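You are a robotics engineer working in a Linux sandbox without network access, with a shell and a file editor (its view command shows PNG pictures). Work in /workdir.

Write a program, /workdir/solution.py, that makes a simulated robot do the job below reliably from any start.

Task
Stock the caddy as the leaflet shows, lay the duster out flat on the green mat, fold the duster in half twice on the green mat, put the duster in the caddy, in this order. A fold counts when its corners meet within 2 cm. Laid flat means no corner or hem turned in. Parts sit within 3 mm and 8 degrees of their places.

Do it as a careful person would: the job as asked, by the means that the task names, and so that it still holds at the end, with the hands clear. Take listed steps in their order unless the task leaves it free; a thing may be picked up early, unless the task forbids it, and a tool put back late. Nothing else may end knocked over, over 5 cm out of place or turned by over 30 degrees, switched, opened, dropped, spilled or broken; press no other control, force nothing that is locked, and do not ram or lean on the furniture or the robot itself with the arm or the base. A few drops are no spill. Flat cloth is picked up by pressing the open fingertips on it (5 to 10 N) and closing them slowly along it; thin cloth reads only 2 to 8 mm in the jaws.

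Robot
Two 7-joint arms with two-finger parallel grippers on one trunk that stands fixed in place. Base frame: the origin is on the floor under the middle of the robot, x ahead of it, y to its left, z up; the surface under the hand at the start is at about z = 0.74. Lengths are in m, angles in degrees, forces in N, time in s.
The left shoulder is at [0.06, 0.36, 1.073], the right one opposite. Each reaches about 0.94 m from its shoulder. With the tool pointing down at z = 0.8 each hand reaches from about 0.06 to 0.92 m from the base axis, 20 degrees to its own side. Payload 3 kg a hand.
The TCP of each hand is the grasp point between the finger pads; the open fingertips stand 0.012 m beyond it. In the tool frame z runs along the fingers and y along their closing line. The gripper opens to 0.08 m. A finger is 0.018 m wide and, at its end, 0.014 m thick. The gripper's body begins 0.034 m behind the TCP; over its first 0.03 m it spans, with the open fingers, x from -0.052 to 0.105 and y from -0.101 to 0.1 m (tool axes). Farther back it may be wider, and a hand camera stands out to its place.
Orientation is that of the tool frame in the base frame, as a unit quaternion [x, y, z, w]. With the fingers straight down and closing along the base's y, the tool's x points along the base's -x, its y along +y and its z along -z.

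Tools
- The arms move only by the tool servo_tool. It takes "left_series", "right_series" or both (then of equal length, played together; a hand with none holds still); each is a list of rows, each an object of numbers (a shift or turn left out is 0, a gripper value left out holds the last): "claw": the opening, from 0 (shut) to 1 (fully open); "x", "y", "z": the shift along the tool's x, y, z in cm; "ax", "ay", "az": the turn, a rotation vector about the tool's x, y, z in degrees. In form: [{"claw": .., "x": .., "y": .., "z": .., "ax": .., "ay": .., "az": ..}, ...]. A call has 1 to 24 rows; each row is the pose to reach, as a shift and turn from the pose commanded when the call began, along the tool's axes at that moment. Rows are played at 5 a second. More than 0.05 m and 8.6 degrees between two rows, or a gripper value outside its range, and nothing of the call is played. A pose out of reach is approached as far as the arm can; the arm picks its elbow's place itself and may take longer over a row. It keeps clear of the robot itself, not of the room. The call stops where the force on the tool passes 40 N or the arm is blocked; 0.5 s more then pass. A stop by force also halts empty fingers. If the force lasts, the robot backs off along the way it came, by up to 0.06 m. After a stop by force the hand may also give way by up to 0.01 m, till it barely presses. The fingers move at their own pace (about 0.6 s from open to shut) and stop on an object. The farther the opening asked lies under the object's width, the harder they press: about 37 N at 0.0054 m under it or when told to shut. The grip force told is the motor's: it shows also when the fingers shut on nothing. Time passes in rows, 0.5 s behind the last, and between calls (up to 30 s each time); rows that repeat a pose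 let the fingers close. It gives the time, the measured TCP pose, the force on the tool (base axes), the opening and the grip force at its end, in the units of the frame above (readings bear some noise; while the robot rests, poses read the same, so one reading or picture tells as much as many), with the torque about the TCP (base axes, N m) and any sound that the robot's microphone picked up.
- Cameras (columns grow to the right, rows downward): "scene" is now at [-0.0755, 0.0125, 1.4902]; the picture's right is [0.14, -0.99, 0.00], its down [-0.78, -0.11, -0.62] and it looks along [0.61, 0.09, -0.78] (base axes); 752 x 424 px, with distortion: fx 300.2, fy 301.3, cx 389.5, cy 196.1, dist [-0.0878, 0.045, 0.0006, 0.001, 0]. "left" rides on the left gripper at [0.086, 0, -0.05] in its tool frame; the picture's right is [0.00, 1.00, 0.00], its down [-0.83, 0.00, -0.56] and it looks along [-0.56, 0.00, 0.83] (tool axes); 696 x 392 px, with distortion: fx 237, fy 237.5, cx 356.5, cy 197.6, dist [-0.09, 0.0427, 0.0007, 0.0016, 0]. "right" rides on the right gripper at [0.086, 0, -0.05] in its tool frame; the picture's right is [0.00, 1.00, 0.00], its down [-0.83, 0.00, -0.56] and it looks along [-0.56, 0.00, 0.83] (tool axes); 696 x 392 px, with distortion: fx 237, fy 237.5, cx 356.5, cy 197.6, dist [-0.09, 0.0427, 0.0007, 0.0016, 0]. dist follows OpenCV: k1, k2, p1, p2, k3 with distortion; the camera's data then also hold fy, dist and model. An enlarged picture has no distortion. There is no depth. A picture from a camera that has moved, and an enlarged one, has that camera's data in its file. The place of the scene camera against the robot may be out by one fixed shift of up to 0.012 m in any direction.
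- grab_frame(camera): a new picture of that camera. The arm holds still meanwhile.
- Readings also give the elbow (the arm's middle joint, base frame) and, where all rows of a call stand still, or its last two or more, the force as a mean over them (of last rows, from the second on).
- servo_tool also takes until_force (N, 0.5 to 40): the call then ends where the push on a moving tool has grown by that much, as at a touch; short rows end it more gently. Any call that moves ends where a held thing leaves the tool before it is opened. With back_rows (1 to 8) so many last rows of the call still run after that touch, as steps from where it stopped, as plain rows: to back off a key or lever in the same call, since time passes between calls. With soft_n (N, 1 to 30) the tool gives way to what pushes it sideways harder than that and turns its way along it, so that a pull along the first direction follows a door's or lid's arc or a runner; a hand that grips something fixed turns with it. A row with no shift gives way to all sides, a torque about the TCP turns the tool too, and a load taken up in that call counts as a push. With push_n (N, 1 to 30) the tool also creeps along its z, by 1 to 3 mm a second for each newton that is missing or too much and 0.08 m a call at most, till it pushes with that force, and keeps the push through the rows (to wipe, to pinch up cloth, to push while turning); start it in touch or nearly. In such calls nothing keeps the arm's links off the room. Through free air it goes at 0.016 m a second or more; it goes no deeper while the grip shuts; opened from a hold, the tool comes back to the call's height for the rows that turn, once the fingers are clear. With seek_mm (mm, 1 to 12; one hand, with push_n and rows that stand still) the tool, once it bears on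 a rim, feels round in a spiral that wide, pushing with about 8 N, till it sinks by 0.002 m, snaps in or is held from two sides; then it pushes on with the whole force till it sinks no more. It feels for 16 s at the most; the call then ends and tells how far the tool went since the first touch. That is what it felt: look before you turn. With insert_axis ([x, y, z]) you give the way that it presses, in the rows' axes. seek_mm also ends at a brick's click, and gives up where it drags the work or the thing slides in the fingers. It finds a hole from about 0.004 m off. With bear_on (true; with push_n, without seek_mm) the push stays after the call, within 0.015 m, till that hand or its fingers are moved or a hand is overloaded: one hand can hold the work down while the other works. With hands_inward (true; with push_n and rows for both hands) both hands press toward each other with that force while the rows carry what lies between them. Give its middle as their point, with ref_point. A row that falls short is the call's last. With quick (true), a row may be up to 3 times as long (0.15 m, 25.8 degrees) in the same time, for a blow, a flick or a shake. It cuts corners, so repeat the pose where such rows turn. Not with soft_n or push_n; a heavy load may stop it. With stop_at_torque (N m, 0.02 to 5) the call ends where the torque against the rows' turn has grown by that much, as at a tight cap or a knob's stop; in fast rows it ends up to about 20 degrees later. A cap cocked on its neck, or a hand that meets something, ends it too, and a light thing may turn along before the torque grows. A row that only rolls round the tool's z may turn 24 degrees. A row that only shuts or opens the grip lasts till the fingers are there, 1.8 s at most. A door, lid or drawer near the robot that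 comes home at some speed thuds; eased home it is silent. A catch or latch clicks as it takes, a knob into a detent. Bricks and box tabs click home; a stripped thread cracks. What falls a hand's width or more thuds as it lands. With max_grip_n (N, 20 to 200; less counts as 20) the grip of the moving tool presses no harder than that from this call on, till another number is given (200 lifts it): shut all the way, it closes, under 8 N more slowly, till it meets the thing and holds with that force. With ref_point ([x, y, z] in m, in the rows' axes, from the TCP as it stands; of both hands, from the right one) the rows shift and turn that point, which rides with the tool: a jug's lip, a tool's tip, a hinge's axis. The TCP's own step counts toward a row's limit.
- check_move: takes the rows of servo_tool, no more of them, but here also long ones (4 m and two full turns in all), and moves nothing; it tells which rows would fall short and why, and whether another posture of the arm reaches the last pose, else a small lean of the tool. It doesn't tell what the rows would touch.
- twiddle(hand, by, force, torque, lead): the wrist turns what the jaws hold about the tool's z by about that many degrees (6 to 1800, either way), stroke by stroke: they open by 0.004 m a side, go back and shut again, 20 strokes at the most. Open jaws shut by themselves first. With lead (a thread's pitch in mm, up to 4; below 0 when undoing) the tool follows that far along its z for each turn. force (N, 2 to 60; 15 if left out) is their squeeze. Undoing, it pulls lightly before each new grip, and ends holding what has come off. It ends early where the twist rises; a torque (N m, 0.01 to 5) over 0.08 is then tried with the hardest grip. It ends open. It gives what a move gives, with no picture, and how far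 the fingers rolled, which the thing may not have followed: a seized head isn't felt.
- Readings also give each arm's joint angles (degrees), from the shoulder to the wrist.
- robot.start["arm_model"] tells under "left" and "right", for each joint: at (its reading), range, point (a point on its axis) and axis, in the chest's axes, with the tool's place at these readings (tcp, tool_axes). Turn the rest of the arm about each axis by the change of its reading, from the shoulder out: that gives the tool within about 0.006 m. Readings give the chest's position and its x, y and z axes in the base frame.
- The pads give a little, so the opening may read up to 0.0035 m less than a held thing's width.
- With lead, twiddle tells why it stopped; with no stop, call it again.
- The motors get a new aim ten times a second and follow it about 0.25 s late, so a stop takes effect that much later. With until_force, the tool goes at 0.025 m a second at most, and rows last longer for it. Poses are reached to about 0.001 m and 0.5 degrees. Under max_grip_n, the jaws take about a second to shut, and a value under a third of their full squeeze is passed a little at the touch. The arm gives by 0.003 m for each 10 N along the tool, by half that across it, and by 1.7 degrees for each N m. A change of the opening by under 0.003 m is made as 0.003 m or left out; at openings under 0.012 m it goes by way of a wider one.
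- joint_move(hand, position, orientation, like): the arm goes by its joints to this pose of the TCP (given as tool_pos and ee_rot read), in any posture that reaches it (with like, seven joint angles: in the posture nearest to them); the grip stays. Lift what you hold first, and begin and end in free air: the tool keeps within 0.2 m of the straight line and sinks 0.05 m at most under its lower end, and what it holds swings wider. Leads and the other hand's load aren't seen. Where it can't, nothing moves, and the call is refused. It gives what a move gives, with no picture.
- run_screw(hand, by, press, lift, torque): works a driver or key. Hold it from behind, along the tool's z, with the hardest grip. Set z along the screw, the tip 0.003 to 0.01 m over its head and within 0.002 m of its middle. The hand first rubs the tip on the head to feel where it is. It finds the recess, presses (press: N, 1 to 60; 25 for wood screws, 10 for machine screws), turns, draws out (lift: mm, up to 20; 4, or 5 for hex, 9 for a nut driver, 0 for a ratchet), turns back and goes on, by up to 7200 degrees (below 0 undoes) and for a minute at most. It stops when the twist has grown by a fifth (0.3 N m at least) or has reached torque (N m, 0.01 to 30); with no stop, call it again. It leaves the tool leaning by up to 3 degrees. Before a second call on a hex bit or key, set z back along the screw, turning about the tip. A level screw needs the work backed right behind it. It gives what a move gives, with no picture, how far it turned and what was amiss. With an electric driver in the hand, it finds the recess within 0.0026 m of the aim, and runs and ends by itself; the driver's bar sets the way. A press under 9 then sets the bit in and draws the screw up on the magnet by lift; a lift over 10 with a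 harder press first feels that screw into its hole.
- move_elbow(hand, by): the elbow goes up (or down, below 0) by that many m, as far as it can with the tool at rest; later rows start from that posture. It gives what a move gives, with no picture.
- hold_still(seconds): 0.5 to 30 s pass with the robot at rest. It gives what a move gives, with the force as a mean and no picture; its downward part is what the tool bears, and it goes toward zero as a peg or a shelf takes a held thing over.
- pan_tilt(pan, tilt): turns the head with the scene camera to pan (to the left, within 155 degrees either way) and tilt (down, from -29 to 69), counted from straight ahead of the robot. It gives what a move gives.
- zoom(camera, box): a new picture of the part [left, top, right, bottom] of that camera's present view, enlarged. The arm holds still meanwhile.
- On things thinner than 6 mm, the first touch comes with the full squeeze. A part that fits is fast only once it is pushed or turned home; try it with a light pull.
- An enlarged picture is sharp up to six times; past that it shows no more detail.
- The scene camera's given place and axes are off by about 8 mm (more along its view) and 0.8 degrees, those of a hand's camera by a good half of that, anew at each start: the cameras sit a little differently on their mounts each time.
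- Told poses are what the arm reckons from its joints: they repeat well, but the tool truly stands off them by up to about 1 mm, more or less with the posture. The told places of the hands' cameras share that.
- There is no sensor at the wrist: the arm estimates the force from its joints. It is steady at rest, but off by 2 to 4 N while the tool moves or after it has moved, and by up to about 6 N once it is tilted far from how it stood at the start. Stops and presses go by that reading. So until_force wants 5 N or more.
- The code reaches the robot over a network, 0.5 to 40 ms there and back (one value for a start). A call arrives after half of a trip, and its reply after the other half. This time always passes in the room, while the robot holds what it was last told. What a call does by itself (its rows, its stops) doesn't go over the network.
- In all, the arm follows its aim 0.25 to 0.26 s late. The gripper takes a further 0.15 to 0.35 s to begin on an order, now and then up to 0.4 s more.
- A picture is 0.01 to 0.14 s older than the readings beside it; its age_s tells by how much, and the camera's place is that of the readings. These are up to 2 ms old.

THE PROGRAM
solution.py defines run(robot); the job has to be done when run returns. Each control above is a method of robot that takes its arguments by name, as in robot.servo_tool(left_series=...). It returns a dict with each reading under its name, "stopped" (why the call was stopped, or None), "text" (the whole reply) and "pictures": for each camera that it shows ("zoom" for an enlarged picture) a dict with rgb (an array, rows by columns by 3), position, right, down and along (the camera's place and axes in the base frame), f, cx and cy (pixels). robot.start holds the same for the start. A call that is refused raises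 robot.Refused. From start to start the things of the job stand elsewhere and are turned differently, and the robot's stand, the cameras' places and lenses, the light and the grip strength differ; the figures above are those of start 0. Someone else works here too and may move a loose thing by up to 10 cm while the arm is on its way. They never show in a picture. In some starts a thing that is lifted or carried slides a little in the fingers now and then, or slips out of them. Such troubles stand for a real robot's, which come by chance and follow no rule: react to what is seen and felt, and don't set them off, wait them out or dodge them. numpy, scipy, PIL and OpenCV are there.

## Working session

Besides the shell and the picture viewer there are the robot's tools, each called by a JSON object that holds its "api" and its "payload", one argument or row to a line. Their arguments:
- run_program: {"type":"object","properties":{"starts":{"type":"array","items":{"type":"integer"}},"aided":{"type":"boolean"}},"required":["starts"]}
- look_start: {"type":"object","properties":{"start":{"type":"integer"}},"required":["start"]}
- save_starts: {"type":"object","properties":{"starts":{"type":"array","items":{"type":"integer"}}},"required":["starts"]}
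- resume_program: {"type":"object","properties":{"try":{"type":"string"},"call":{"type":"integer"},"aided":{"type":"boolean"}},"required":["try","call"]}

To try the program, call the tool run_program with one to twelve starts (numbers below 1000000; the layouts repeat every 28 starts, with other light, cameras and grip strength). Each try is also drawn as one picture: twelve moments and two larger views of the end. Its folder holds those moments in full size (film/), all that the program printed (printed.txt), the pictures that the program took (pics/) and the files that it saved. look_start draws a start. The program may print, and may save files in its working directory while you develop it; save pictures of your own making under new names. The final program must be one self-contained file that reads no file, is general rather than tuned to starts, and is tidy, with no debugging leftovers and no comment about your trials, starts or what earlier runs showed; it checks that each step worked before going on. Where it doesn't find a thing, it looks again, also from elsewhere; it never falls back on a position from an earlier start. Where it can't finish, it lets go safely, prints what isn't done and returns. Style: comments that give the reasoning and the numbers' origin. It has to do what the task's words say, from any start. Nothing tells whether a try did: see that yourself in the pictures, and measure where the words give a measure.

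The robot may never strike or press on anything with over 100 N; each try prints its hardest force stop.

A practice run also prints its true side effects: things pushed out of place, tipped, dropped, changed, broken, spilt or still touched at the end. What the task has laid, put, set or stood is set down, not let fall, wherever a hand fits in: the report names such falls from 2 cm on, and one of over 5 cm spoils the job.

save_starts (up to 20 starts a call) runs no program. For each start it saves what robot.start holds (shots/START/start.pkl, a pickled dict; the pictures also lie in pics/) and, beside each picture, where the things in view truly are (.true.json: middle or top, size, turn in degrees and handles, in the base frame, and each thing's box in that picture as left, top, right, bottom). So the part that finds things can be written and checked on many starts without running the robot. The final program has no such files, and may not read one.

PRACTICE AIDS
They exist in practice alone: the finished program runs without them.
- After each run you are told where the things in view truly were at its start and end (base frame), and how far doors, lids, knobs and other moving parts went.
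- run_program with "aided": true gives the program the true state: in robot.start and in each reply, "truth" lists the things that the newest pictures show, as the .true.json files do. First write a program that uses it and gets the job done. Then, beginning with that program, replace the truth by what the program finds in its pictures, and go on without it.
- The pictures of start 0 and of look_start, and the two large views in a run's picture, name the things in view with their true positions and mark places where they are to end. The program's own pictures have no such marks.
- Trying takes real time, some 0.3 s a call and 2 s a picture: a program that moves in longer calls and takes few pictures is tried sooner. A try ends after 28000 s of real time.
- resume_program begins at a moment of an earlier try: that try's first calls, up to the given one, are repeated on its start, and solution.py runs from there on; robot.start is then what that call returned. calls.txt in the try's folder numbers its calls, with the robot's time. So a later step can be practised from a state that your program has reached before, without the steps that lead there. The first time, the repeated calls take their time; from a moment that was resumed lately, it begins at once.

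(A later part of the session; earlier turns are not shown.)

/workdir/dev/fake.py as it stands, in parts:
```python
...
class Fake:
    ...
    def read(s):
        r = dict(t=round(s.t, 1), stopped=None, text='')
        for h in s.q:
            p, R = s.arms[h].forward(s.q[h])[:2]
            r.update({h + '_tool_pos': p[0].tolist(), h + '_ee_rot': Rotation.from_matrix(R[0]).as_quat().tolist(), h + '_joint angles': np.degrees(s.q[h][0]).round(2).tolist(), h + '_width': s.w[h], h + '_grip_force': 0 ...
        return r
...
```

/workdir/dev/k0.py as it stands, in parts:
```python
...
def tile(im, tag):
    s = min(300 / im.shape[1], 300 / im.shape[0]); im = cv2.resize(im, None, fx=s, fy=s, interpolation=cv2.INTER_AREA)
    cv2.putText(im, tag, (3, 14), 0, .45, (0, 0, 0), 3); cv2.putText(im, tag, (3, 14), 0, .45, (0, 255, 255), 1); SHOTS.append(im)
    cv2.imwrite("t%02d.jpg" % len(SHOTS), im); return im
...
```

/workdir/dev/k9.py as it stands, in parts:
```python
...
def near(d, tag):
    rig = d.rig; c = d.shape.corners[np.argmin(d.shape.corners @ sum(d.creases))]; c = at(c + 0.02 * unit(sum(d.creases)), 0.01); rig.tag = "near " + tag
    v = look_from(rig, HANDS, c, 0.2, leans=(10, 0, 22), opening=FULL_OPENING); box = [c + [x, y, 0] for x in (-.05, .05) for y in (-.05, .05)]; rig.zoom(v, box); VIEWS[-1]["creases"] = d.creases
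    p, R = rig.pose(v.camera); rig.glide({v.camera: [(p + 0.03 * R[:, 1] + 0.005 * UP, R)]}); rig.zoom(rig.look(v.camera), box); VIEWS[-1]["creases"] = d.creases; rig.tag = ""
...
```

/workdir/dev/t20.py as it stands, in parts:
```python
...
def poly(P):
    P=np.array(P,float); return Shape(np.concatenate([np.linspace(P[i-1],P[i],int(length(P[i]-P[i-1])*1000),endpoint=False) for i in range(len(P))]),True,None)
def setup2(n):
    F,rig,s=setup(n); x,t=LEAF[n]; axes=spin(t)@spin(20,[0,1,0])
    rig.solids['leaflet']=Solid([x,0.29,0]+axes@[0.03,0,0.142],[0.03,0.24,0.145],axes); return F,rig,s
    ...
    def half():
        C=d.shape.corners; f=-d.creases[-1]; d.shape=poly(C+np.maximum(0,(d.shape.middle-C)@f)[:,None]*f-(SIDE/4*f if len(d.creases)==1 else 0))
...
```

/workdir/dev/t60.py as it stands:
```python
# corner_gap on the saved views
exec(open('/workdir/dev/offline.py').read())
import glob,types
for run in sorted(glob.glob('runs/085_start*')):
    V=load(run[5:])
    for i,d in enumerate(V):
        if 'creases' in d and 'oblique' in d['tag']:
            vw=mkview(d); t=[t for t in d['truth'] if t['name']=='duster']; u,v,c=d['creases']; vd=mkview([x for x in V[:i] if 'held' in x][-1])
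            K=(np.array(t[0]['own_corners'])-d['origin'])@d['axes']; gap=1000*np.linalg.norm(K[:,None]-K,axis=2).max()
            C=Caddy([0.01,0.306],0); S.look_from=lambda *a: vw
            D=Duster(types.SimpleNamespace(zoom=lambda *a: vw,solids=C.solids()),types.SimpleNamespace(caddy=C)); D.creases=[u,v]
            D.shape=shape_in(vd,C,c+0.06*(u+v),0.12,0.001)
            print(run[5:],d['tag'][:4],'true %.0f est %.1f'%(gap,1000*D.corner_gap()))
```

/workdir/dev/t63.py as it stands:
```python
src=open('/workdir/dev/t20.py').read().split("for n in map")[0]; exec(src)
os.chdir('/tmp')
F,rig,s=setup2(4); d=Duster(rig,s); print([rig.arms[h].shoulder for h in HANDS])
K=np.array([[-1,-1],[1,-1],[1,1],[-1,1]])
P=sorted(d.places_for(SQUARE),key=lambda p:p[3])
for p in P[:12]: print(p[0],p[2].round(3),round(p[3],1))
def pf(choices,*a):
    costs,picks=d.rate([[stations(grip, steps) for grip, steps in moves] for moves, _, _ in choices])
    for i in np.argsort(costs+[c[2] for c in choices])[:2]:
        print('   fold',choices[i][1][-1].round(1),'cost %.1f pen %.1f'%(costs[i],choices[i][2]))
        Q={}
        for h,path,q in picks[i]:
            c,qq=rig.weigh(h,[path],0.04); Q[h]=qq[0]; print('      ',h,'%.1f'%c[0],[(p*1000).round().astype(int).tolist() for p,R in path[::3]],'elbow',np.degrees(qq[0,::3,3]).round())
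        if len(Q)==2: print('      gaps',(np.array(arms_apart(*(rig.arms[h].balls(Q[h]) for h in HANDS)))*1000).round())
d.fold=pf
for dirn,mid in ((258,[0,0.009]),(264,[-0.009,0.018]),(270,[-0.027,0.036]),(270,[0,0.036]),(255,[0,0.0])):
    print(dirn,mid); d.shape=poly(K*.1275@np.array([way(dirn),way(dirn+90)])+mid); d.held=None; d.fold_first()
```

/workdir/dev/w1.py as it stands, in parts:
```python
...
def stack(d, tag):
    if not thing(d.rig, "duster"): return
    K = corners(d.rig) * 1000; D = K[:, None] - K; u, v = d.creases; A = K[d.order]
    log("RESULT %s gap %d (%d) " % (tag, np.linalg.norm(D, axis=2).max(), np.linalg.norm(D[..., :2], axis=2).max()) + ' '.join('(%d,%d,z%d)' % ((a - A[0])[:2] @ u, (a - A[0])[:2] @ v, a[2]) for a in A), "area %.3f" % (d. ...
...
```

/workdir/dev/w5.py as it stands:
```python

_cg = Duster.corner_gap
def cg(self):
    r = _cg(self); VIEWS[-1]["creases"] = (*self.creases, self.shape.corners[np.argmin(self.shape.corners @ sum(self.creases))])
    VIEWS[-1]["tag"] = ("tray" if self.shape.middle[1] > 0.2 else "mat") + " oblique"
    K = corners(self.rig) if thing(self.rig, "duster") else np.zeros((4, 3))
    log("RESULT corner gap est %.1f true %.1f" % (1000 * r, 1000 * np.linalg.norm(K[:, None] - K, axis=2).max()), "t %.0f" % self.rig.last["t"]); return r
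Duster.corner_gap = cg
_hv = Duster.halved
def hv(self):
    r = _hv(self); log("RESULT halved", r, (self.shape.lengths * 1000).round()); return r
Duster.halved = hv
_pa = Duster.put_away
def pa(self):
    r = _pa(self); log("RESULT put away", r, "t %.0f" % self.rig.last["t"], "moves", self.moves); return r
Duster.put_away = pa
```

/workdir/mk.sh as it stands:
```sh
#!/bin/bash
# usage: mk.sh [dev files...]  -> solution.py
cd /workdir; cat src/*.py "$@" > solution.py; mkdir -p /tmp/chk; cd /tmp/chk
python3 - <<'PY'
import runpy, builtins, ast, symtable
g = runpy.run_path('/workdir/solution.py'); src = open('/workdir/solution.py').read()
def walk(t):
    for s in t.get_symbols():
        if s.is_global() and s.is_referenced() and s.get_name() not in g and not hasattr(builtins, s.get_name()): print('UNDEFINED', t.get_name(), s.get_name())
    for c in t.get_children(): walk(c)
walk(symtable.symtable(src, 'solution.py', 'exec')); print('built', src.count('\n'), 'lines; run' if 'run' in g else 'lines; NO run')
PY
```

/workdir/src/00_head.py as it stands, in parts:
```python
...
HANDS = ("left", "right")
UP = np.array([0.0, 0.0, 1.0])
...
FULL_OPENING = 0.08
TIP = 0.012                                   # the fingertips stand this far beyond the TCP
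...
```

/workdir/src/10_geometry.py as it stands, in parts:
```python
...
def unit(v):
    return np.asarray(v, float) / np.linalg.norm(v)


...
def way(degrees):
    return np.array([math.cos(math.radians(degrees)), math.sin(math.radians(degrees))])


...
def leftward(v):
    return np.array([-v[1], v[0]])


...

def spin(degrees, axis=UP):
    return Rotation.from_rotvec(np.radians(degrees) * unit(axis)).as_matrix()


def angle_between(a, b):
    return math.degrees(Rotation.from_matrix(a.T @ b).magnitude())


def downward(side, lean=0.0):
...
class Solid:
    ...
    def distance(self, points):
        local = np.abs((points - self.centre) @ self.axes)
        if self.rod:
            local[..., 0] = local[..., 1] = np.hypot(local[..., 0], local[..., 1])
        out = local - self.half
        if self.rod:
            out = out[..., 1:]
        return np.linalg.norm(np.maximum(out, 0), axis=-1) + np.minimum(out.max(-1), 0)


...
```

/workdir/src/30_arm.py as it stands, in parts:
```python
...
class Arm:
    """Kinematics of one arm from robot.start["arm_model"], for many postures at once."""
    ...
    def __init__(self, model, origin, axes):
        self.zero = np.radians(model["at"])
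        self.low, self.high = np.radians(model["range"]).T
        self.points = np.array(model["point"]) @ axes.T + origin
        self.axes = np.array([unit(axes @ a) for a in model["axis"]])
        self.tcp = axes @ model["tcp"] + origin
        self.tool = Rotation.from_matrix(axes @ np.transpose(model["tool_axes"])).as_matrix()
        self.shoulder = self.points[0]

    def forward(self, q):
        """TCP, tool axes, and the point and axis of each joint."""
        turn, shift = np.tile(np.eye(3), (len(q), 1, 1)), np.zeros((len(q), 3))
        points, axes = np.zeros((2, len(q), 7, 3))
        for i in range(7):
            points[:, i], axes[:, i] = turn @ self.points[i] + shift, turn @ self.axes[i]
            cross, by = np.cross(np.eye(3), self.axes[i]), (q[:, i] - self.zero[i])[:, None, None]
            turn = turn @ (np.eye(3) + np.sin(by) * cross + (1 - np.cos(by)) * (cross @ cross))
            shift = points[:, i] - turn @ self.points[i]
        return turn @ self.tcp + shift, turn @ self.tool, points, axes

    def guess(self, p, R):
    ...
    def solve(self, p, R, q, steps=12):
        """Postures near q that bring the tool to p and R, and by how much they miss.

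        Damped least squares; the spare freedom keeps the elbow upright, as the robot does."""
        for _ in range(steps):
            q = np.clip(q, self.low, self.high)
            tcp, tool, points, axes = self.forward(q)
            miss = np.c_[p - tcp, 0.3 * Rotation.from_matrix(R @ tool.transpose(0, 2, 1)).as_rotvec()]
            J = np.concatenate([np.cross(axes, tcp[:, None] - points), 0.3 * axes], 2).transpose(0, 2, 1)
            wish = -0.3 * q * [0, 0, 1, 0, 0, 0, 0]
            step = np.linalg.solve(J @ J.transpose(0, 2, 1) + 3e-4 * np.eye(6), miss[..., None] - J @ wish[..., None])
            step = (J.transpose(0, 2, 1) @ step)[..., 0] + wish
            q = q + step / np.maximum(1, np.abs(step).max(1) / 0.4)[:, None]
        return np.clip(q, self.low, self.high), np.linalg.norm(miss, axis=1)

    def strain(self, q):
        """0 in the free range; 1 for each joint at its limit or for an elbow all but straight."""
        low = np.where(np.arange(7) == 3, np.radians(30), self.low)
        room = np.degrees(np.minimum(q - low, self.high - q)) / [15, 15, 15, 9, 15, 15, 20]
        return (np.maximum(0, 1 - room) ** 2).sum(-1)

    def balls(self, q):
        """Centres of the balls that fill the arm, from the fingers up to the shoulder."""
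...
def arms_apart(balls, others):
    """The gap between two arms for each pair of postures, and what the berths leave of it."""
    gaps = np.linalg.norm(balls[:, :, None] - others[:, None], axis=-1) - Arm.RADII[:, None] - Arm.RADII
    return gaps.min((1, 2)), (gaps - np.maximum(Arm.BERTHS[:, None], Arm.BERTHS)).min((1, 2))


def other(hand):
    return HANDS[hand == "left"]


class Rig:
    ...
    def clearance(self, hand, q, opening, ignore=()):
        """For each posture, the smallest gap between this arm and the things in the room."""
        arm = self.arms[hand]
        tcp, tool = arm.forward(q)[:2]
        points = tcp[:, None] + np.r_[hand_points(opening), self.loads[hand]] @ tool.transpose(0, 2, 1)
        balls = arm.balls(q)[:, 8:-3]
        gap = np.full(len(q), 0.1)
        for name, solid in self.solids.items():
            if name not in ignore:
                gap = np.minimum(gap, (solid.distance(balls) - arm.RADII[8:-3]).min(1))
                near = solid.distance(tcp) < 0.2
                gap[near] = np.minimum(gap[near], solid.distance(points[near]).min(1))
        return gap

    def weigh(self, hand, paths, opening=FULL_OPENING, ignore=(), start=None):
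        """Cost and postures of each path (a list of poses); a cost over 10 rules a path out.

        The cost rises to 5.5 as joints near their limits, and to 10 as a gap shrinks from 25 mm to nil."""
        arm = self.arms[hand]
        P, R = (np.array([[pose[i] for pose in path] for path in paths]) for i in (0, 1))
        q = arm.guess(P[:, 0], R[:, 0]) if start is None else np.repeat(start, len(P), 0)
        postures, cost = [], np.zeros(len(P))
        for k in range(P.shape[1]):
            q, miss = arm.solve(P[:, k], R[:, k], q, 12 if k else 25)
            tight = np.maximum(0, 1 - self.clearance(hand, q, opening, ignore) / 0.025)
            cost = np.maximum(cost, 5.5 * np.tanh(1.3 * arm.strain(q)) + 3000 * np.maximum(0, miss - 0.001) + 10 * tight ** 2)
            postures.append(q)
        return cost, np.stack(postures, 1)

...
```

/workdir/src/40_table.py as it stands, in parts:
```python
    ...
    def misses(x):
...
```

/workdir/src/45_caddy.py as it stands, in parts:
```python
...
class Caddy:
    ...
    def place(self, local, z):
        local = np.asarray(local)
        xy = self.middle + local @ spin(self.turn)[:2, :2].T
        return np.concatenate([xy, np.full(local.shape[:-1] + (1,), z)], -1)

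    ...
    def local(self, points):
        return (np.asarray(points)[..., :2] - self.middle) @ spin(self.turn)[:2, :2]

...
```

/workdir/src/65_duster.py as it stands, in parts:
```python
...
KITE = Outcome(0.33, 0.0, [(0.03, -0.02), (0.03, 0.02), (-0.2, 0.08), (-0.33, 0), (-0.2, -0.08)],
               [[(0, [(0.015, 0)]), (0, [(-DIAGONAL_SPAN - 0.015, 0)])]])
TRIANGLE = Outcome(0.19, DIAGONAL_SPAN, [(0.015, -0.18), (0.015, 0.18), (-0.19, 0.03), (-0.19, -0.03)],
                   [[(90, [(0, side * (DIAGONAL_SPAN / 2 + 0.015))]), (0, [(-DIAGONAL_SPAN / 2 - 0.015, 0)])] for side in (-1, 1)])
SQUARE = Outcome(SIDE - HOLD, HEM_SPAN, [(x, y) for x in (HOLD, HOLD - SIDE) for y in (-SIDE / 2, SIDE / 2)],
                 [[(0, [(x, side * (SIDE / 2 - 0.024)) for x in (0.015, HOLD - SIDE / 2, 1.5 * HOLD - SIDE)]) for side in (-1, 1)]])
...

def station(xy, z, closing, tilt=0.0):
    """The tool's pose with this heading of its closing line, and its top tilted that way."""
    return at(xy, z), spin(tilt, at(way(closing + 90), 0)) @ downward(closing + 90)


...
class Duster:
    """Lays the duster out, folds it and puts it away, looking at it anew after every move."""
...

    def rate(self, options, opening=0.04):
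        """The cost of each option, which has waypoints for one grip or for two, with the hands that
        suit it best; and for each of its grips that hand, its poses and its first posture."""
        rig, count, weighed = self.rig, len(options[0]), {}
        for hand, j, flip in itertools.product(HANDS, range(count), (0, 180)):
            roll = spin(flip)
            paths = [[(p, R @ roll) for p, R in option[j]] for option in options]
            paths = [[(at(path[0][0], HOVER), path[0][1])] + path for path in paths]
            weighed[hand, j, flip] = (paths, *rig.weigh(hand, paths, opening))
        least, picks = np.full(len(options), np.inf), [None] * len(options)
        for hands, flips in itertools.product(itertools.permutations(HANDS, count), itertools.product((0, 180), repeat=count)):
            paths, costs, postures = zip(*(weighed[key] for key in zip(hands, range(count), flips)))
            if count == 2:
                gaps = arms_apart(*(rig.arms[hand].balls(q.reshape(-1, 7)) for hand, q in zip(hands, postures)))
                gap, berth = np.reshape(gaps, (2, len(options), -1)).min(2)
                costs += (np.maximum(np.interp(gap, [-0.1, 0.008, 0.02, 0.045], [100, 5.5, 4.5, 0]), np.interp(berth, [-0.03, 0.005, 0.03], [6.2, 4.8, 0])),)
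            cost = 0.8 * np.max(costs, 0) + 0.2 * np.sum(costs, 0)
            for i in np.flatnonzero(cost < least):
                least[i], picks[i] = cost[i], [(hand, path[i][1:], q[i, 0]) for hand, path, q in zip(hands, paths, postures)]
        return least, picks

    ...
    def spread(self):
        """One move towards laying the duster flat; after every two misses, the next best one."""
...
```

```bash
cd /workdir; python3 - <<'EOF'
p='src/65_duster.py'; s=open(p).read()
def rep(a,b):
    global s
    assert s.count(a)==1,(a,s.count(a)); s=s.replace(a,b)
rep('''def station(xy, z, closing, tilt=0.0):''','''def splayed(paths):
    """The paths of two hands that lean away from each other, about their closing lines and fingertips.
    That parts the wrists by 4 cm, while the fingertips still bear with nearly all their width."""
    def leaning(p, R, mate):
        S = spin(-5 * R[:, 0] @ unit(p - mate), R[:, 1]) @ R
        return p + TIP * (R[:, 2] - S[:, 2]) + 0.0004 * UP, S

    return [[leaning(p, R, mate) for (p, R), (mate, _) in zip(path, mates)] for path, mates in (paths, paths[::-1])]


def station(xy, z, closing, tilt=0.0):''')
rep('''    def rate(self, options, opening=0.04):
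        """The cost of each option, which has waypoints for one grip or for two, with the hands that
        suit it best; and for each of its grips that hand, its poses and its first posture."""
        rig, count''','''    def rate(self, options, opening=0.04):
        """The cost of each option, which has waypoints for one grip or for two, with the hands that
        suit it best; and for each of its grips that hand, its poses and its first posture.
        Where no option comes easily to two hands, they may be crowding each other."""
        least, picks = self.assign(options, opening)
        if len(options[0]) == 2 and least.min() > 4:
            costs, others = self.assign([splayed(option) for option in options], opening)
            for i in np.flatnonzero(costs + 1 < least):
                least[i], picks[i] = costs[i] + 1, others[i]
        return least, picks

    def assign(self, options, opening):
        rig, count''')
open(p,'w').write(s)
EOF
./mk.sh > /dev/null; time python3 dev/t63.py
```

```text
[array([-0.79903066,  0.23051681,  0.333     ]), array([-0.28991378, -0.27860007,  0.333     ])]
78 [ 0.    -0.009] 6.6
258 [0. 0.] 6.7
78 [0. 0.] 6.8
258 [ 0.    -0.009] 7.1
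258 [0.    0.009] 7.4
78 [0.    0.009] 7.9
102 [0. 0.] 8.7
102 [0.    0.009] 9.0
102 [ 0.    -0.009] 9.5
264 [0.009 0.018] 10.2
90 [ 0.    -0.009] 10.3
90 [-0.009 -0.009] 10.4
258 [0, 0.009]
   fold [-0.2 -1. ] cost 4.4 pen 0.4
       left 0.0 [[-103, 31, 19], [-73, 178, 145], [-98, 60, 95], [-108, 10, 49]] elbow [85. 87. 89. 86.]
       right 0.0 [[103, -13, 19], [135, 134, 145], [110, 16, 95], [99, -35, 49]] elbow [137. 116. 136. 141.]
      gaps [[54. 56. 56. 56. 56. 56. 56. 56. 54. 53.]
 [12. 15. 25. 33. 33. 31. 20. 17. 14. 13.]]
   fold [-0.2 -1. ] cost 5.1 pen 0.8
       left 0.0 [[-103, 31, 19], [-80, 144, 145], [-105, 26, 95], [-116, -25, 49]] elbow [85. 88. 88. 85.]
       right 0.0 [[103, -13, 19], [128, 99, 145], [103, -18, 95], [92, -69, 49]] elbow [137. 122. 140. 146.]
      gaps [[54. 56. 56. 56. 56. 56. 53. 50. 49. 47.]
 [12. 15. 21. 30. 30. 27. 16. 13. 11.  9.]]
264 [-0.009, 0.018]
   fold [-0.1 -1. ] cost 5.0 pen 0.4
       left 0.0 [[-114, 29, 19], [-99, 178, 145], [-111, 59, 95], [-117, 7, 49]] elbow [88. 95. 93. 88.]
       right 0.0 [[96, 7, 19], [112, 156, 145], [100, 37, 95], [94, -15, 49]] elbow [136. 116. 134. 140.]
      gaps [[50. 49. 56. 56. 56. 56. 51. 48. 47. 46.]
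 [ 9. 12. 21. 29. 29. 27. 16. 13. 11.  9.]]
   fold [-0.1 -1. ] cost 5.7 pen 0.8
       left 0.0 [[-114, 29, 19], [-103, 143, 145], [-115, 24, 95], [-121, -28, 49]] elbow [88. 95. 91. 86.]
       right 0.0 [[96, 7, 19], [109, 121, 145], [96, 2, 95], [91, -50, 49]] elbow [136. 122. 139. 144.]
      gaps [[50. 49. 49. 56. 56. 56. 45. 43. 41. 41.]
 [ 9. 12. 17. 26. 26. 24. 13. 10.  7.  6.]]
270 [-0.027, 0.036]
   fold [-0. -1.] cost 5.8 pen 0.8
       left 0.0 [[-132, 36, 19], [-133, 151, 145], [-133, 31, 95], [-133, -21, 49]] elbow [ 94. 104.  96.  90.]
       right 0.0 [[78, 36, 19], [79, 151, 145], [79, 31, 95], [79, -21, 49]] elbow [135. 121. 138. 143.]
      gaps [[46. 45. 44. 56. 56. 56. 41. 38. 37. 37.]
 [ 8. 10. 15. 24. 24. 21. 11.  8.  6.  4.]]
   fold [0. 1.] cost 6.4 pen 0.8
       right 0.0 [[78, 36, 19], [79, -79, 145], [79, 41, 95], [79, 93, 49]] elbow [135. 150. 137. 129.]
       left 0.0 [[-132, 36, 19], [-133, -79, 145], [-133, 41, 95], [-133, 93, 49]] elbow [94. 85. 97. 99.]
      gaps [[ 46.  45.  34.  15.  16.  23.  44.  49.  51.  54.]
 [  8.  10.   9. -10.  -9.  -2.  12.  14.  15.  16.]]
270 [0, 0.036]
   fold [-0. -1.] cost 5.9 pen 0.8
       left 0.0 [[-105, 36, 19], [-106, 151, 145], [-106, 31, 95], [-106, -21, 49]] elbow [86. 96. 89. 82.]
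       right 0.0 [[105, 36, 19], [106, 151, 145], [106, 31, 95], [106, -21, 49]] elbow [131. 117. 134. 139.]
      gaps [[41. 40. 39. 55. 55. 52. 36. 34. 33. 32.]
 [ 6.  9. 13. 22. 22. 19.  9.  6.  5.  3.]]
   fold [0. 1.] cost 6.6 pen 0.8
       right 0.0 [[105, 36, 19], [106, -79, 145], [106, 41, 95], [106, 93, 49]] elbow [131. 145. 133. 125.]
       left 0.0 [[-105, 36, 19], [-106, -79, 145], [-106, 41, 95], [-106, 93, 49]] elbow [86. 76. 90. 92.]
      gaps [[ 41.  40.  29.  10.  12.  18.  39.  44.  46.  49.]
 [  6.   9.   4. -15. -13.  -7.  11.  13.  14.  14.]]
255 [0, 0.0]
   fold [-0.3 -1. ] cost 4.2 pen 0.4
       left 0.0 [[-102, 27, 19], [-64, 172, 145], [-95, 56, 95], [-108, 6, 49]] elbow [84. 84. 88. 86.]
       right 0.0 [[102, -27, 19], [141, 117, 145], [110, 2, 95], [97, -49, 49]] elbow [139. 117. 137. 143.]
      gaps [[54. 56. 56. 56. 56. 56. 56. 56. 56. 56.]
 [14. 16. 26. 35. 35. 32. 22. 18. 16. 14.]]
   fold [-0.3 -1. ] cost 4.9 pen 0.8
       left 0.0 [[-102, 27, 19], [-73, 139, 145], [-104, 23, 95], [-117, -28, 49]] elbow [84. 86. 88. 85.]
       right 0.0 [[102, -27, 19], [132, 84, 145], [101, -32, 95], [88, -83, 49]] elbow [139. 124. 142. 148.]
      gaps [[54. 56. 56. 56. 56. 56. 56. 54. 52. 50.]
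 [14. 16. 23. 32. 31. 29. 18. 14. 12. 10.]]
real	0m18.396s
user	0m15.122s
sys	0m0.265s
```

```bash
cd /workdir; python3 - <<'EOF'
p='src/65_duster.py'; s=open(p).read()
def rep(a,b):
    global s
    assert s.count(a)==1,(a,s.count(a)); s=s.replace(a,b)
rep('np.interp(berth, [-0.03, 0.005, 0.03], [6.2, 4.8, 0])','np.interp(berth, [-0.03, 0, 0.008, 0.03], [7.2, 5.8, 4.2, 0])')
rep('costs + 1 < least','costs + 0.5 < least'); rep('costs[i] + 1, others[i]','costs[i] + 0.5, others[i]'); rep('spin(-5 * R[:, 0]','spin(-6 * R[:, 0]'); rep('0.0004 * UP, S','0.0005 * UP, S')
rep('parts the wrists by 4 cm','parts the wrists by 5 cm')
open(p,'w').write(s)
EOF
./mk.sh > /dev/null; time python3 dev/t63.py | grep -v "left\|right\|\[" ; python3 dev/t63.py | grep "^[0-9]\|fold"; cat > dev/t64.py <<'EOF'
# which laying moves are feasible in a layout, from flat squares and triangles as they'd be laid
src=open('/workdir/dev/t20.py').read().split("for n in map")[0]; exec(src)
os.chdir('/tmp')
K=np.array([[-1,-1],[1,-1],[1,1],[-1,1]])
for n in map(int,sys.argv[1:]):
    F,rig,s=setup2(n); d=Duster(rig,s); d.look=lambda e: None; got={}
    def lay(grips,hands,place,outcome,widest):
        Q={h:rig.weigh(h,[path],0.04)[1][0] for h,path,q in hands}
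        b=(np.array(arms_apart(*(rig.arms[h].balls(Q[h]) for h in HANDS)))*1000).min(1).round() if len(Q)==2 else ''
        print('  ',{KITE.hang:'K',TRIANGLE.hang:'T',SQUARE.hang:'S'}[outcome.hang],place[0],place[2].round(3),[(h,(path[0][0][:2]*1000).round().astype(int).tolist(),round(math.degrees(math.acos(-path[0][1][2,2])))) for h,path,q in hands],b,'%.0fs'%(time.time()-t0))
        got.update(place=place); d.outcome=outcome; d.creases=[]; d.held=np.array([path[-1][0][:2] for h,path,q in hands])
    d.lay=lay
    def put(P): p=got['place']; d.shape=poly(np.array(P)@np.array([way(p[0]),way(p[0]+90)])+p[1])
    print(n); t0=time.time()
    d.shape=poly([[.2,-.02],[.25,-.1],[.38,-.08],[.33,.04]]); d.spread()
    put([(0.023, 0), (-0.1,0.03),(-0.25, 0.07), (-0.325, 0), (-0.26, -0.06)]); d.spread()
    put([(0,-.175),(0,.175),(-.175,0)]); d.spread()
    for k in range(4): put(np.array(SQUARE.outline)[[0,1,3,2]]); d.spread()
    c=way(got['place'][0]); d.creases=[c]; d.shape=poly(K*[.064,.1275]@np.array([c,leftward(c)])-0.02*c); d.spread()
EOF
python3 dev/t64.py 4 23 14
```

```text
258 [0. 0.] 6.9
78 [0. 0.] 6.9
258 [ 0.    -0.009] 7.2
78 [ 0.    -0.009] 7.3
258 [0.    0.009] 7.4
78 [0.    0.009] 7.7
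102 [0. 0.] 7.8
102 [ 0.    -0.009] 7.8
102 [0.    0.009] 8.2
264 [0.009 0.018] 9.8
90 [ 0.    -0.009] 9.9
90 [-0.009 -0.009] 10.0
258 [0, 0.009]
   fold [-0.2 -1. ] cost 2.8 pen 0.4
   fold [-0.2 -1. ] cost 3.5 pen 0.8
264 [-0.009, 0.018]
   fold [-0.1 -1. ] cost 3.4 pen 0.4
   fold [-0.1 -1. ] cost 4.0 pen 0.8
270 [-0.027, 0.036]
   fold [-0. -1.] cost 4.2 pen 0.8
   fold [-0. -1.] cost 3.7 pen 2.0
270 [0, 0.036]
   fold [-0. -1.] cost 4.4 pen 0.8
   fold [-0. -1.] cost 3.9 pen 2.0
255 [0, 0.0]
   fold [-0.3 -1. ] cost 2.7 pen 0.4
   fold [-0.3 -1. ] cost 3.3 pen 0.8
4
   K 150 [0. 0.] [('right', [208, -22], 0)]  5s
real	0m23.982s
user	0m16.472s
sys	0m0.333s
Traceback (most recent call last):
  File "/workdir/dev/t64.py", line 16, in <module>
    put([(0.023, 0), (-0.1,0.03),(-0.25, 0.07), (-0.325, 0), (-0.26, -0.06)]); d.spread()
                                                                               ~~~~~~~~^^
  File "/workdir/solution.py", line 2013, in spread
    self.look(self.lay(*plans[-1]))
              ~~~~~~~~^^^^^^^^^^^^
  File "/workdir/dev/t64.py", line 10, in lay
    print('  ',{KITE.hang:'K',TRIANGLE.hang:'T',SQUARE.hang:'S'}[outcome.hang],place[0],place[2].round(3),[(h,(path[0][0][:2]*1000).round().astype(int).tolist(),round(math.degrees(math.acos(-path[0][1][2,2])))) for h,path,q in hands],b,'%.0fs'%(time.time()-t0))
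                                                                                                                                                                                    ~~~~~~~~~^^^^^^^^^^^^^^^^^^
ValueError: math domain error
```

```bash
cd /workdir; sed -i 's/math.acos(-path\[0\]\[1\]\[2,2\])/math.acos(min(1,-path[0][1][2,2]))/' dev/t64.py; python3 dev/t64.py 4 23 14
```

```text
4
   K 150 [0. 0.] [('right', [208, -22], 0)]  3s
   T 285 [0. 0.] [('left', [-142, 83], 0), ('right', [145, -84], 0)] [55. 31.] 7s
   S 258 [0. 0.] [('left', [-22, 77], 4), ('right', [183, -39], 2)] [40. 14.] 24s
   S 258 [0. 0.] [('right', [124, 93], 6), ('left', [-76, 135], 6)] [45.  8.] 52s
   S 258 [0. 0.] [('right', [124, 93], 6), ('left', [-76, 135], 6)] [45.  8.] 77s
   S 258 [0. 0.] [('right', [142, 91], 4), ('left', [-93, 141], 4)] [52. 17.] 100s
   S 258 [0. 0.] [('right', [124, 93], 6), ('left', [-76, 135], 6)] [45.  8.] 118s
   S 258 [0. 0.] [('right', [108, 34], 0), ('left', [-85, 75], 0)] [ 22. -16.] 128s
23
   K 45 [0. 0.] [('left', [208, -22], 0)]  4s
   T 45 [ 0.06 -0.04] [('left', [117, 116], 0), ('right', [-118, -118], 0)] [89. 89.] 9s
   S 180 [ 0.027 -0.036] [('right', [4, -96], 0), ('left', [1, 138], 0)] [33. 33.] 24s
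   S 180 [ 0.027 -0.036] [('left', [-90, 54], 0), ('right', [-90, -126], 0)] [70. 41.] 33s
   S 180 [ 0.027 -0.036] [('left', [-90, 54], 0), ('right', [-90, -126], 0)] [70. 41.] 44s
   S 180 [ 0.027 -0.036] [('left', [-91, 84], 4), ('right', [-92, -156], 4)] [64. 59.] 51s
   S 180 [ 0.027 -0.036] [('left', [-90, 54], 0), ('right', [-90, -126], 0)] [70. 41.] 63s
   S 180 [ 0.027 -0.036] [('right', [56, -99], 0), ('left', [56, 99], 0)] [59. 53.] 68s
14
   K 150 [0.06 0.  ] [('left', [208, -22], 0)]  4s
   T 60 [ 0.   -0.02] [('left', [-82, 83], 0), ('right', [205, -84], 0)] [89. 89.] 10s
   S 168 [0.    0.009] [('right', [-40, -89], 0), ('left', [187, -31], 0)] [  7. -20.] 21s
   S 168 [0.    0.009] [('right', [95, -103], 0), ('left', [133, 73], 0)] [70. 30.] 25s
   S 168 [0.    0.009] [('right', [95, -103], 0), ('left', [133, 73], 0)] [70. 30.] 30s
   S 168 [0.    0.009] [('right', [80, -133], 0), ('left', [142, 90], 0)] [58. 58.] 34s
   S 168 [0.    0.009] [('right', [95, -103], 0), ('left', [133, 73], 0)] [70. 30.] 38s
   S 168 [0.    0.009] [('right', [34, -108], 0), ('left', [75, 85], 0)] [59. 44.] 42s
```

```bash
cd /workdir; nproc; python3 -m cProfile -s tottime dev/t64.py 14 | head -32 | cut -c1-150
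```

```text
2
14
   K 150 [0.06 0.  ] [('left', [208, -22], 0)]  4s
   T 60 [ 0.   -0.02] [('left', [-82, 83], 0), ('right', [205, -84], 0)] [89. 89.] 14s
   S 168 [0.    0.009] [('right', [-40, -89], 0), ('left', [187, -31], 0)] [  7. -20.] 29s
   S 168 [0.    0.009] [('right', [95, -103], 0), ('left', [133, 73], 0)] [70. 30.] 38s
   S 168 [0.    0.009] [('right', [95, -103], 0), ('left', [133, 73], 0)] [70. 30.] 44s
   S 168 [0.    0.009] [('right', [80, -133], 0), ('left', [142, 90], 0)] [58. 58.] 49s
   S 168 [0.    0.009] [('right', [95, -103], 0), ('left', [133, 73], 0)] [70. 30.] 55s
   S 168 [0.    0.009] [('right', [34, -108], 0), ('left', [75, 85], 0)] [59. 44.] 59s
         20190449 function calls (20172677 primitive calls) in 60.368 seconds

   Ordered by: internal time

   ncalls  tottime  percall  cumtime  percall filename:lineno(function)
   338632   12.114    0.000   12.114    0.000 {method 'reduce' of 'numpy.ufunc' objects}
    18308   11.511    0.001   20.200    0.001 solution.py:269(forward)
     1106    6.037    0.005   29.712    0.027 solution.py:292(solve)
    86537    4.925    0.000   15.060    0.000 solution.py:125(distance)
   143755    2.828    0.000    8.667    0.000 numeric.py:1556(cross)
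   862698    2.016    0.000    3.172    0.000 numeric.py:1420(normalize_axis_tuple)
   222862    1.809    0.000    6.602    0.000 _linalg.py:2623(norm)
      159    1.612    0.010    4.193    0.026 solution.py:322(arms_apart)
    15599    1.602    0.000    1.887    0.000 _linalg.py:382(solve)
   431265    1.441    0.000    5.244    0.000 numeric.py:1482(moveaxis)
     1106    1.325    0.001   19.487    0.018 solution.py:397(clearance)
   122989    0.899    0.000    1.725    0.000 solution.py:103(spin)
    15605    0.784    0.000    1.340    0.000 numeric.py:2373(isclose)
   305829    0.764    0.000    1.044    0.000 _twodim_base_impl.py:176(eye)
    15605    0.613    0.000    0.738    0.000 _linalg.py:2380(det)
       22    0.531    0.024   53.580    2.435 solution.py:1793(assign)
    16707    0.433    0.000    0.542    0.000 _index_tricks_impl.py:344(__getitem__)
3018666/3017353    0.412    0.000    0.412    0.000 {built-in method builtins.len}
```

```bash
cd /workdir; python3 - <<'EOF'
p='src/30_arm.py'; s=open(p).read()
def rep(a,b):
    global s
    assert s.count(a)==1,(a,s.count(a)); s=s.replace(a,b)
rep('''        self.tcp = axes @ model["tcp"] + origin
''','''        self.crosses = [np.cross(np.eye(3), axis) for axis in self.axes]
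        self.tcp = axes @ model["tcp"] + origin
''')
rep('''        turn, shift = np.tile(np.eye(3), (len(q), 1, 1)), np.zeros((len(q), 3))
        points, axes = np.zeros((2, len(q), 7, 3))
        for i in range(7):
            points[:, i], axes[:, i] = turn @ self.points[i] + shift, turn @ self.axes[i]
            cross, by = np.cross(np.eye(3), self.axes[i]), (q[:, i] - self.zero[i])[:, None, None]
            turn = turn @ (np.eye(3) + np.sin(by) * cross + (1 - np.cos(by)) * (cross @ cross))
            shift = points[:, i] - turn @ self.points[i]
        return turn @ self.tcp + shift, turn @ self.tool, points, axes
''','''        turn, place = np.tile(np.eye(3), (len(q), 1, 1)), self.points[0]
        points, axes = np.zeros((2, len(q), 7, 3))
        sines, versines = np.sin(q - self.zero)[..., None, None], 1 - np.cos(q - self.zero)[..., None, None]
        for i, link in enumerate(np.diff([*self.points, self.tcp], axis=0)):
            points[:, i], axes[:, i] = place, times(turn, self.axes[i])
            crossed = times(turn, self.crosses[i])
            turn = turn + sines[:, i] * crossed + versines[:, i] * times(crossed, self.crosses[i])
            place = place + times(turn, link)
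        return place, times(turn, self.tool), points, axes
''')
rep('''        for _ in range(steps):
            q = np.clip(q, self.low, self.high)
            tcp, tool, points, axes = self.forward(q)
            miss = np.c_[p - tcp, 0.3 * Rotation.from_matrix(R @ tool.transpose(0, 2, 1)).as_rotvec()]
            J = np.concatenate([np.cross(axes, tcp[:, None] - points), 0.3 * axes], 2).transpose(0, 2, 1)
            wish = -0.3 * q * [0, 0, 1, 0, 0, 0, 0]
            step = np.linalg.solve(J @ J.transpose(0, 2, 1) + 3e-4 * np.eye(6), miss[..., None] - J @ wish[..., None])
            step = (J.transpose(0, 2, 1) @ step)[..., 0] + wish
            q = q + step / np.maximum(1, np.abs(step).max(1) / 0.4)[:, None]
        return np.clip(q, self.low, self.high), np.linalg.norm(miss, axis=1)
''','''        q, misses, moving = np.clip(q, self.low, self.high), np.zeros(len(q)), np.arange(len(q))
        for _ in range(steps):
            now = q[moving]
            tcp, tool, points, axes = self.forward(now)
            miss = np.c_[p[moving] - tcp, 0.3 * Rotation.from_matrix(R[moving] @ tool.transpose(0, 2, 1)).as_rotvec()]
            J = np.concatenate([np.cross(axes, tcp[:, None] - points), 0.3 * axes], 2).transpose(0, 2, 1)
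            wish = -0.3 * now * [0, 0, 1, 0, 0, 0, 0]
            step = np.linalg.solve(J @ J.transpose(0, 2, 1) + 3e-4 * np.eye(6), miss[..., None] - J @ wish[..., None])
            step = (J.transpose(0, 2, 1) @ step)[..., 0] + wish
            q[moving] = np.clip(now + step / np.maximum(1, np.abs(step).max(1) / 0.4)[:, None], self.low, self.high)
            misses[moving] = np.linalg.norm(miss, axis=1)
            moving = moving[np.abs(q[moving] - now).max(1) > 0.001]
            if not len(moving):
                break
        return q, misses
''')
rep('''    gaps = np.linalg.norm(balls[:, :, None] - others[:, None], axis=-1) - Arm.RADII[:, None] - Arm.RADII
''','''    gaps = np.sqrt(sum((balls[:, :, None, i] - others[:, None, :, i]) ** 2 for i in range(3))) - Arm.RADII[:, None] - Arm.RADII
''')
rep('''                near = solid.distance(tcp) < 0.2
                gap[near] = np.minimum(gap[near], solid.distance(points[near]).min(1))
''','''                near = solid.distance(tcp) < 0.2
                if near.any():
                    gap[near] = np.minimum(gap[near], solid.distance(points[near]).min(1))
''')
rep('''    def weigh(self, hand, paths, opening=FULL_OPENING, ignore=(), start=None):
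        """Cost and postures of each path (a list of poses); a cost over 10 rules a path out.
''','''    def weigh(self, hand, paths, opening=FULL_OPENING, ignore=(), start=None, enough=np.inf):
        """Cost and postures of each path (a list of poses); a cost over 10 rules a path out, and
        one that is `enough` ends its reckoning.
''')
rep('''            q, miss = arm.solve(P[:, k], R[:, k], q, 12 if k else 25)
            tight = np.maximum(0, 1 - self.clearance(hand, q, opening, ignore) / 0.025)
            cost = np.maximum(cost, 5.5 * np.tanh(1.3 * arm.strain(q)) + 3000 * np.maximum(0, miss - 0.001) + 10 * tight ** 2)
            postures.append(q)
''','''            live, q = cost < enough, q.copy()
            if live.any():
                q[live], miss = arm.solve(P[live, k], R[live, k], q[live], 12 if k else 25)
                tight = np.maximum(0, 1 - self.clearance(hand, q[live], opening, ignore) / 0.025)
                cost[live] = np.maximum(cost[live], 5.5 * np.tanh(1.3 * arm.strain(q[live])) + 3000 * np.maximum(0, miss - 0.001) + 10 * tight ** 2)
            postures.append(q)
''')
open(p,'w').write(s)
p='src/10_geometry.py'; s=open(p).read()
rep('''def spin(degrees, axis=UP):
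    return Rotation.from_rotvec(np.radians(degrees) * unit(axis)).as_matrix()
''','''def spin(degrees, axis=UP):
    return cv2.Rodrigues(math.radians(degrees) * unit(axis))[0]


def times(stack, matrix):
    """`stack @ matrix`, as one product instead of many small ones."""
    return (stack.reshape(-1, 3) @ matrix).reshape(stack.shape[:-1] + matrix.shape[1:])
''')
rep('''        local = np.abs((points - self.centre) @ self.axes)
        if self.rod:
            local[..., 0] = local[..., 1] = np.hypot(local[..., 0], local[..., 1])
        out = local - self.half
        if self.rod:
            out = out[..., 1:]
        return np.linalg.norm(np.maximum(out, 0), axis=-1) + np.minimum(out.max(-1), 0)
''','''        x, y, z = np.abs(self.axes.T @ np.reshape(points, (-1, 3)).T - (self.centre @ self.axes)[:, None])
        out = np.array([np.hypot(x, y) - self.half[1], z - self.half[2]] if self.rod else [x - self.half[0], y - self.half[1], z - self.half[2]])
        return (np.sqrt((np.maximum(out, 0) ** 2).sum(0)) + np.minimum(out.max(0), 0)).reshape(np.shape(points)[:-1])
''')
open(p,'w').write(s)
p='src/65_duster.py'; s=open(p).read()
rep('''            weighed[hand, j, flip] = (paths, *rig.weigh(hand, paths, opening))
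''','''            costs, postures = rig.weigh(hand, paths, opening, enough=20)
            weighed[hand, j, flip] = paths, costs, postures, rig.arms[hand].balls(postures.reshape(-1, 7)).reshape(*postures.shape[:2], -1, 3)
''')
rep('''            paths, costs, postures = zip(*(weighed[key] for key in zip(hands, range(count), flips)))
            if count == 2:
                gaps = arms_apart(*(rig.arms[hand].balls(q.reshape(-1, 7)) for hand, q in zip(hands, postures)))
                gap, berth = np.reshape(gaps, (2, len(options), -1)).min(2)
''','''            paths, costs, postures, balls = zip(*(weighed[key] for key in zip(hands, range(count), flips)))
            hopeful = np.max(costs, 0) < np.minimum(least, 20)
            if count == 2 and hopeful.any():
                gap, berth = np.zeros((2, len(options)))
                gap[hopeful], berth[hopeful] = np.reshape(arms_apart(*(np.concatenate(each[hopeful]) for each in balls)), (2, hopeful.sum(), -1)).min(2)
''')
open(p,'w').write(s)
EOF
./mk.sh; grep -n "distance(" src/5*.py src/45*.py | head; python3 -m cProfile -s tottime dev/t64.py 14 | head -32 | cut -c1-150
```

```text
UNDEFINED top side
UNDEFINED top x
UNDEFINED top y
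built 2357 lines; run
src/50_parts.py:230:        scores *= solid.distance(middles) > girth(part) / 2
14
   K 150 [0.06 0.  ] [('left', [208, -22], 0)]  3s
   T 60 [ 0.   -0.02] [('left', [-82, 83], 0), ('right', [205, -84], 0)] [89. 89.] 8s
   S 168 [0.    0.009] [('right', [-40, -89], 0), ('left', [187, -31], 0)] [  7. -20.] 17s
   S 168 [0.    0.009] [('right', [95, -103], 0), ('left', [133, 73], 0)] [70. 30.] 19s
   S 168 [0.    0.009] [('right', [95, -103], 0), ('left', [133, 73], 0)] [70. 30.] 21s
   S 168 [0.    0.009] [('right', [80, -133], 0), ('left', [142, 90], 0)] [58. 58.] 23s
   S 168 [0.    0.009] [('right', [95, -103], 0), ('left', [133, 73], 0)] [70. 30.] 26s
   S 168 [0.    0.009] [('right', [34, -108], 0), ('left', [75, 85], 0)] [59. 44.] 28s
         8442523 function calls (8424751 primitive calls) in 30.117 seconds

   Ordered by: internal time

   ncalls  tottime  percall  cumtime  percall filename:lineno(function)
      932    4.117    0.004   13.573    0.015 solution.py:295(solve)
    61101    3.590    0.000    4.881    0.000 solution.py:130(distance)
    11248    2.660    0.000    5.164    0.000 solution.py:271(forward)
   270677    1.632    0.000    1.632    0.000 {method 'reduce' of 'numpy.ufunc' objects}
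   326192    1.391    0.000    1.768    0.000 solution.py:107(times)
      932    1.138    0.001    7.083    0.008 solution.py:405(clearance)
   123007    0.893    0.000    0.893    0.000 {Rodrigues}
     9027    0.864    0.000    1.111    0.000 _linalg.py:382(solve)
       22    0.690    0.031   21.905    0.996 solution.py:1805(assign)
   345168    0.673    0.000    0.673    0.000 {built-in method numpy.array}
   144108    0.659    0.000    1.196    0.000 _linalg.py:2623(norm)
   797010    0.619    0.000    0.619    0.000 {method 'reshape' of 'numpy.ndarray' objects}
     9033    0.554    0.000    0.981    0.000 numeric.py:2373(isclose)
     9069    0.489    0.000    1.220    0.000 numeric.py:1556(cross)
   128379    0.377    0.000    1.403    0.000 solution.py:75(unit)
     9033    0.360    0.000    0.470    0.000 _linalg.py:2380(det)
     9961    0.345    0.000    0.427    0.000 _index_tricks_impl.py:344(__getitem__)
     1110    0.334    0.000    1.125    0.001 solution.py:321(balls)
```

```bash
cd /workdir; python3 dev/t60.py | sort -k4 -n | tail -13 | head -4; ./mk.sh dev/dbg.py dev/k0.py dev/s5.py dev/w1.py dev/w2.py dev/w5.py; python3 dev/t52.py 4 7 2>&1 | tail -12; rm -rf ctr/*; cat dev/variants.txt
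```

```text
085_start28 tray true 15 est 17.6
085_start55 tray true 15 est 9.7
085_start38 mat  true 17 est 17.2
085_start42 mat  true 26 est 29.3
UNDEFINED top side
UNDEFINED top x
UNDEFINED top y
UNDEFINED top p
built 2638 lines; run
4 done 192.19999999999825 []
True (array([-0.12 , -0.045,  0.01 ]), np.False_) 225.49999999999673 []
True (array([-0.085, -0.022,  0.01 ]), np.False_) 247.69999999999575 []
True (array([-0.162,  0.003,  0.002]), np.True_) 276.9999999999944 [(264.8, 'left', 0.025), (265.0, 'left', 0.046), (265.2, 'left', 0.063)]
True (array([-0.147, -0.018, -0.05 ]), np.False_) 314.3999999999926 [(264.8, 'left', 0.025), (265.0, 'left', 0.046), (265.2, 'left', 0.063)]
False (array([0.1  , 0.43 , 0.008]), np.False_) 327.69999999999203 [(264.8, 'left', 0.025), (265.0, 'left', 0.046), (265.2, 'left', 0.063)]
7 done 198.6999999999979 []
True (array([0.075, 0.08 , 0.01 ]), np.False_) 223.19999999999683 []
True (array([ 0.094, -0.023,  0.01 ]), np.False_) 244.7999999999959 []
True (array([-0.006,  0.082,  0.002]), np.True_) 269.8999999999948 []
True (array([0.   , 0.08 , 0.006]), np.False_) 290.6999999999939 []
True (array([ 0.086, -0.023,  0.006]), np.False_) 314.79999999999285 []
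cap=1600
```

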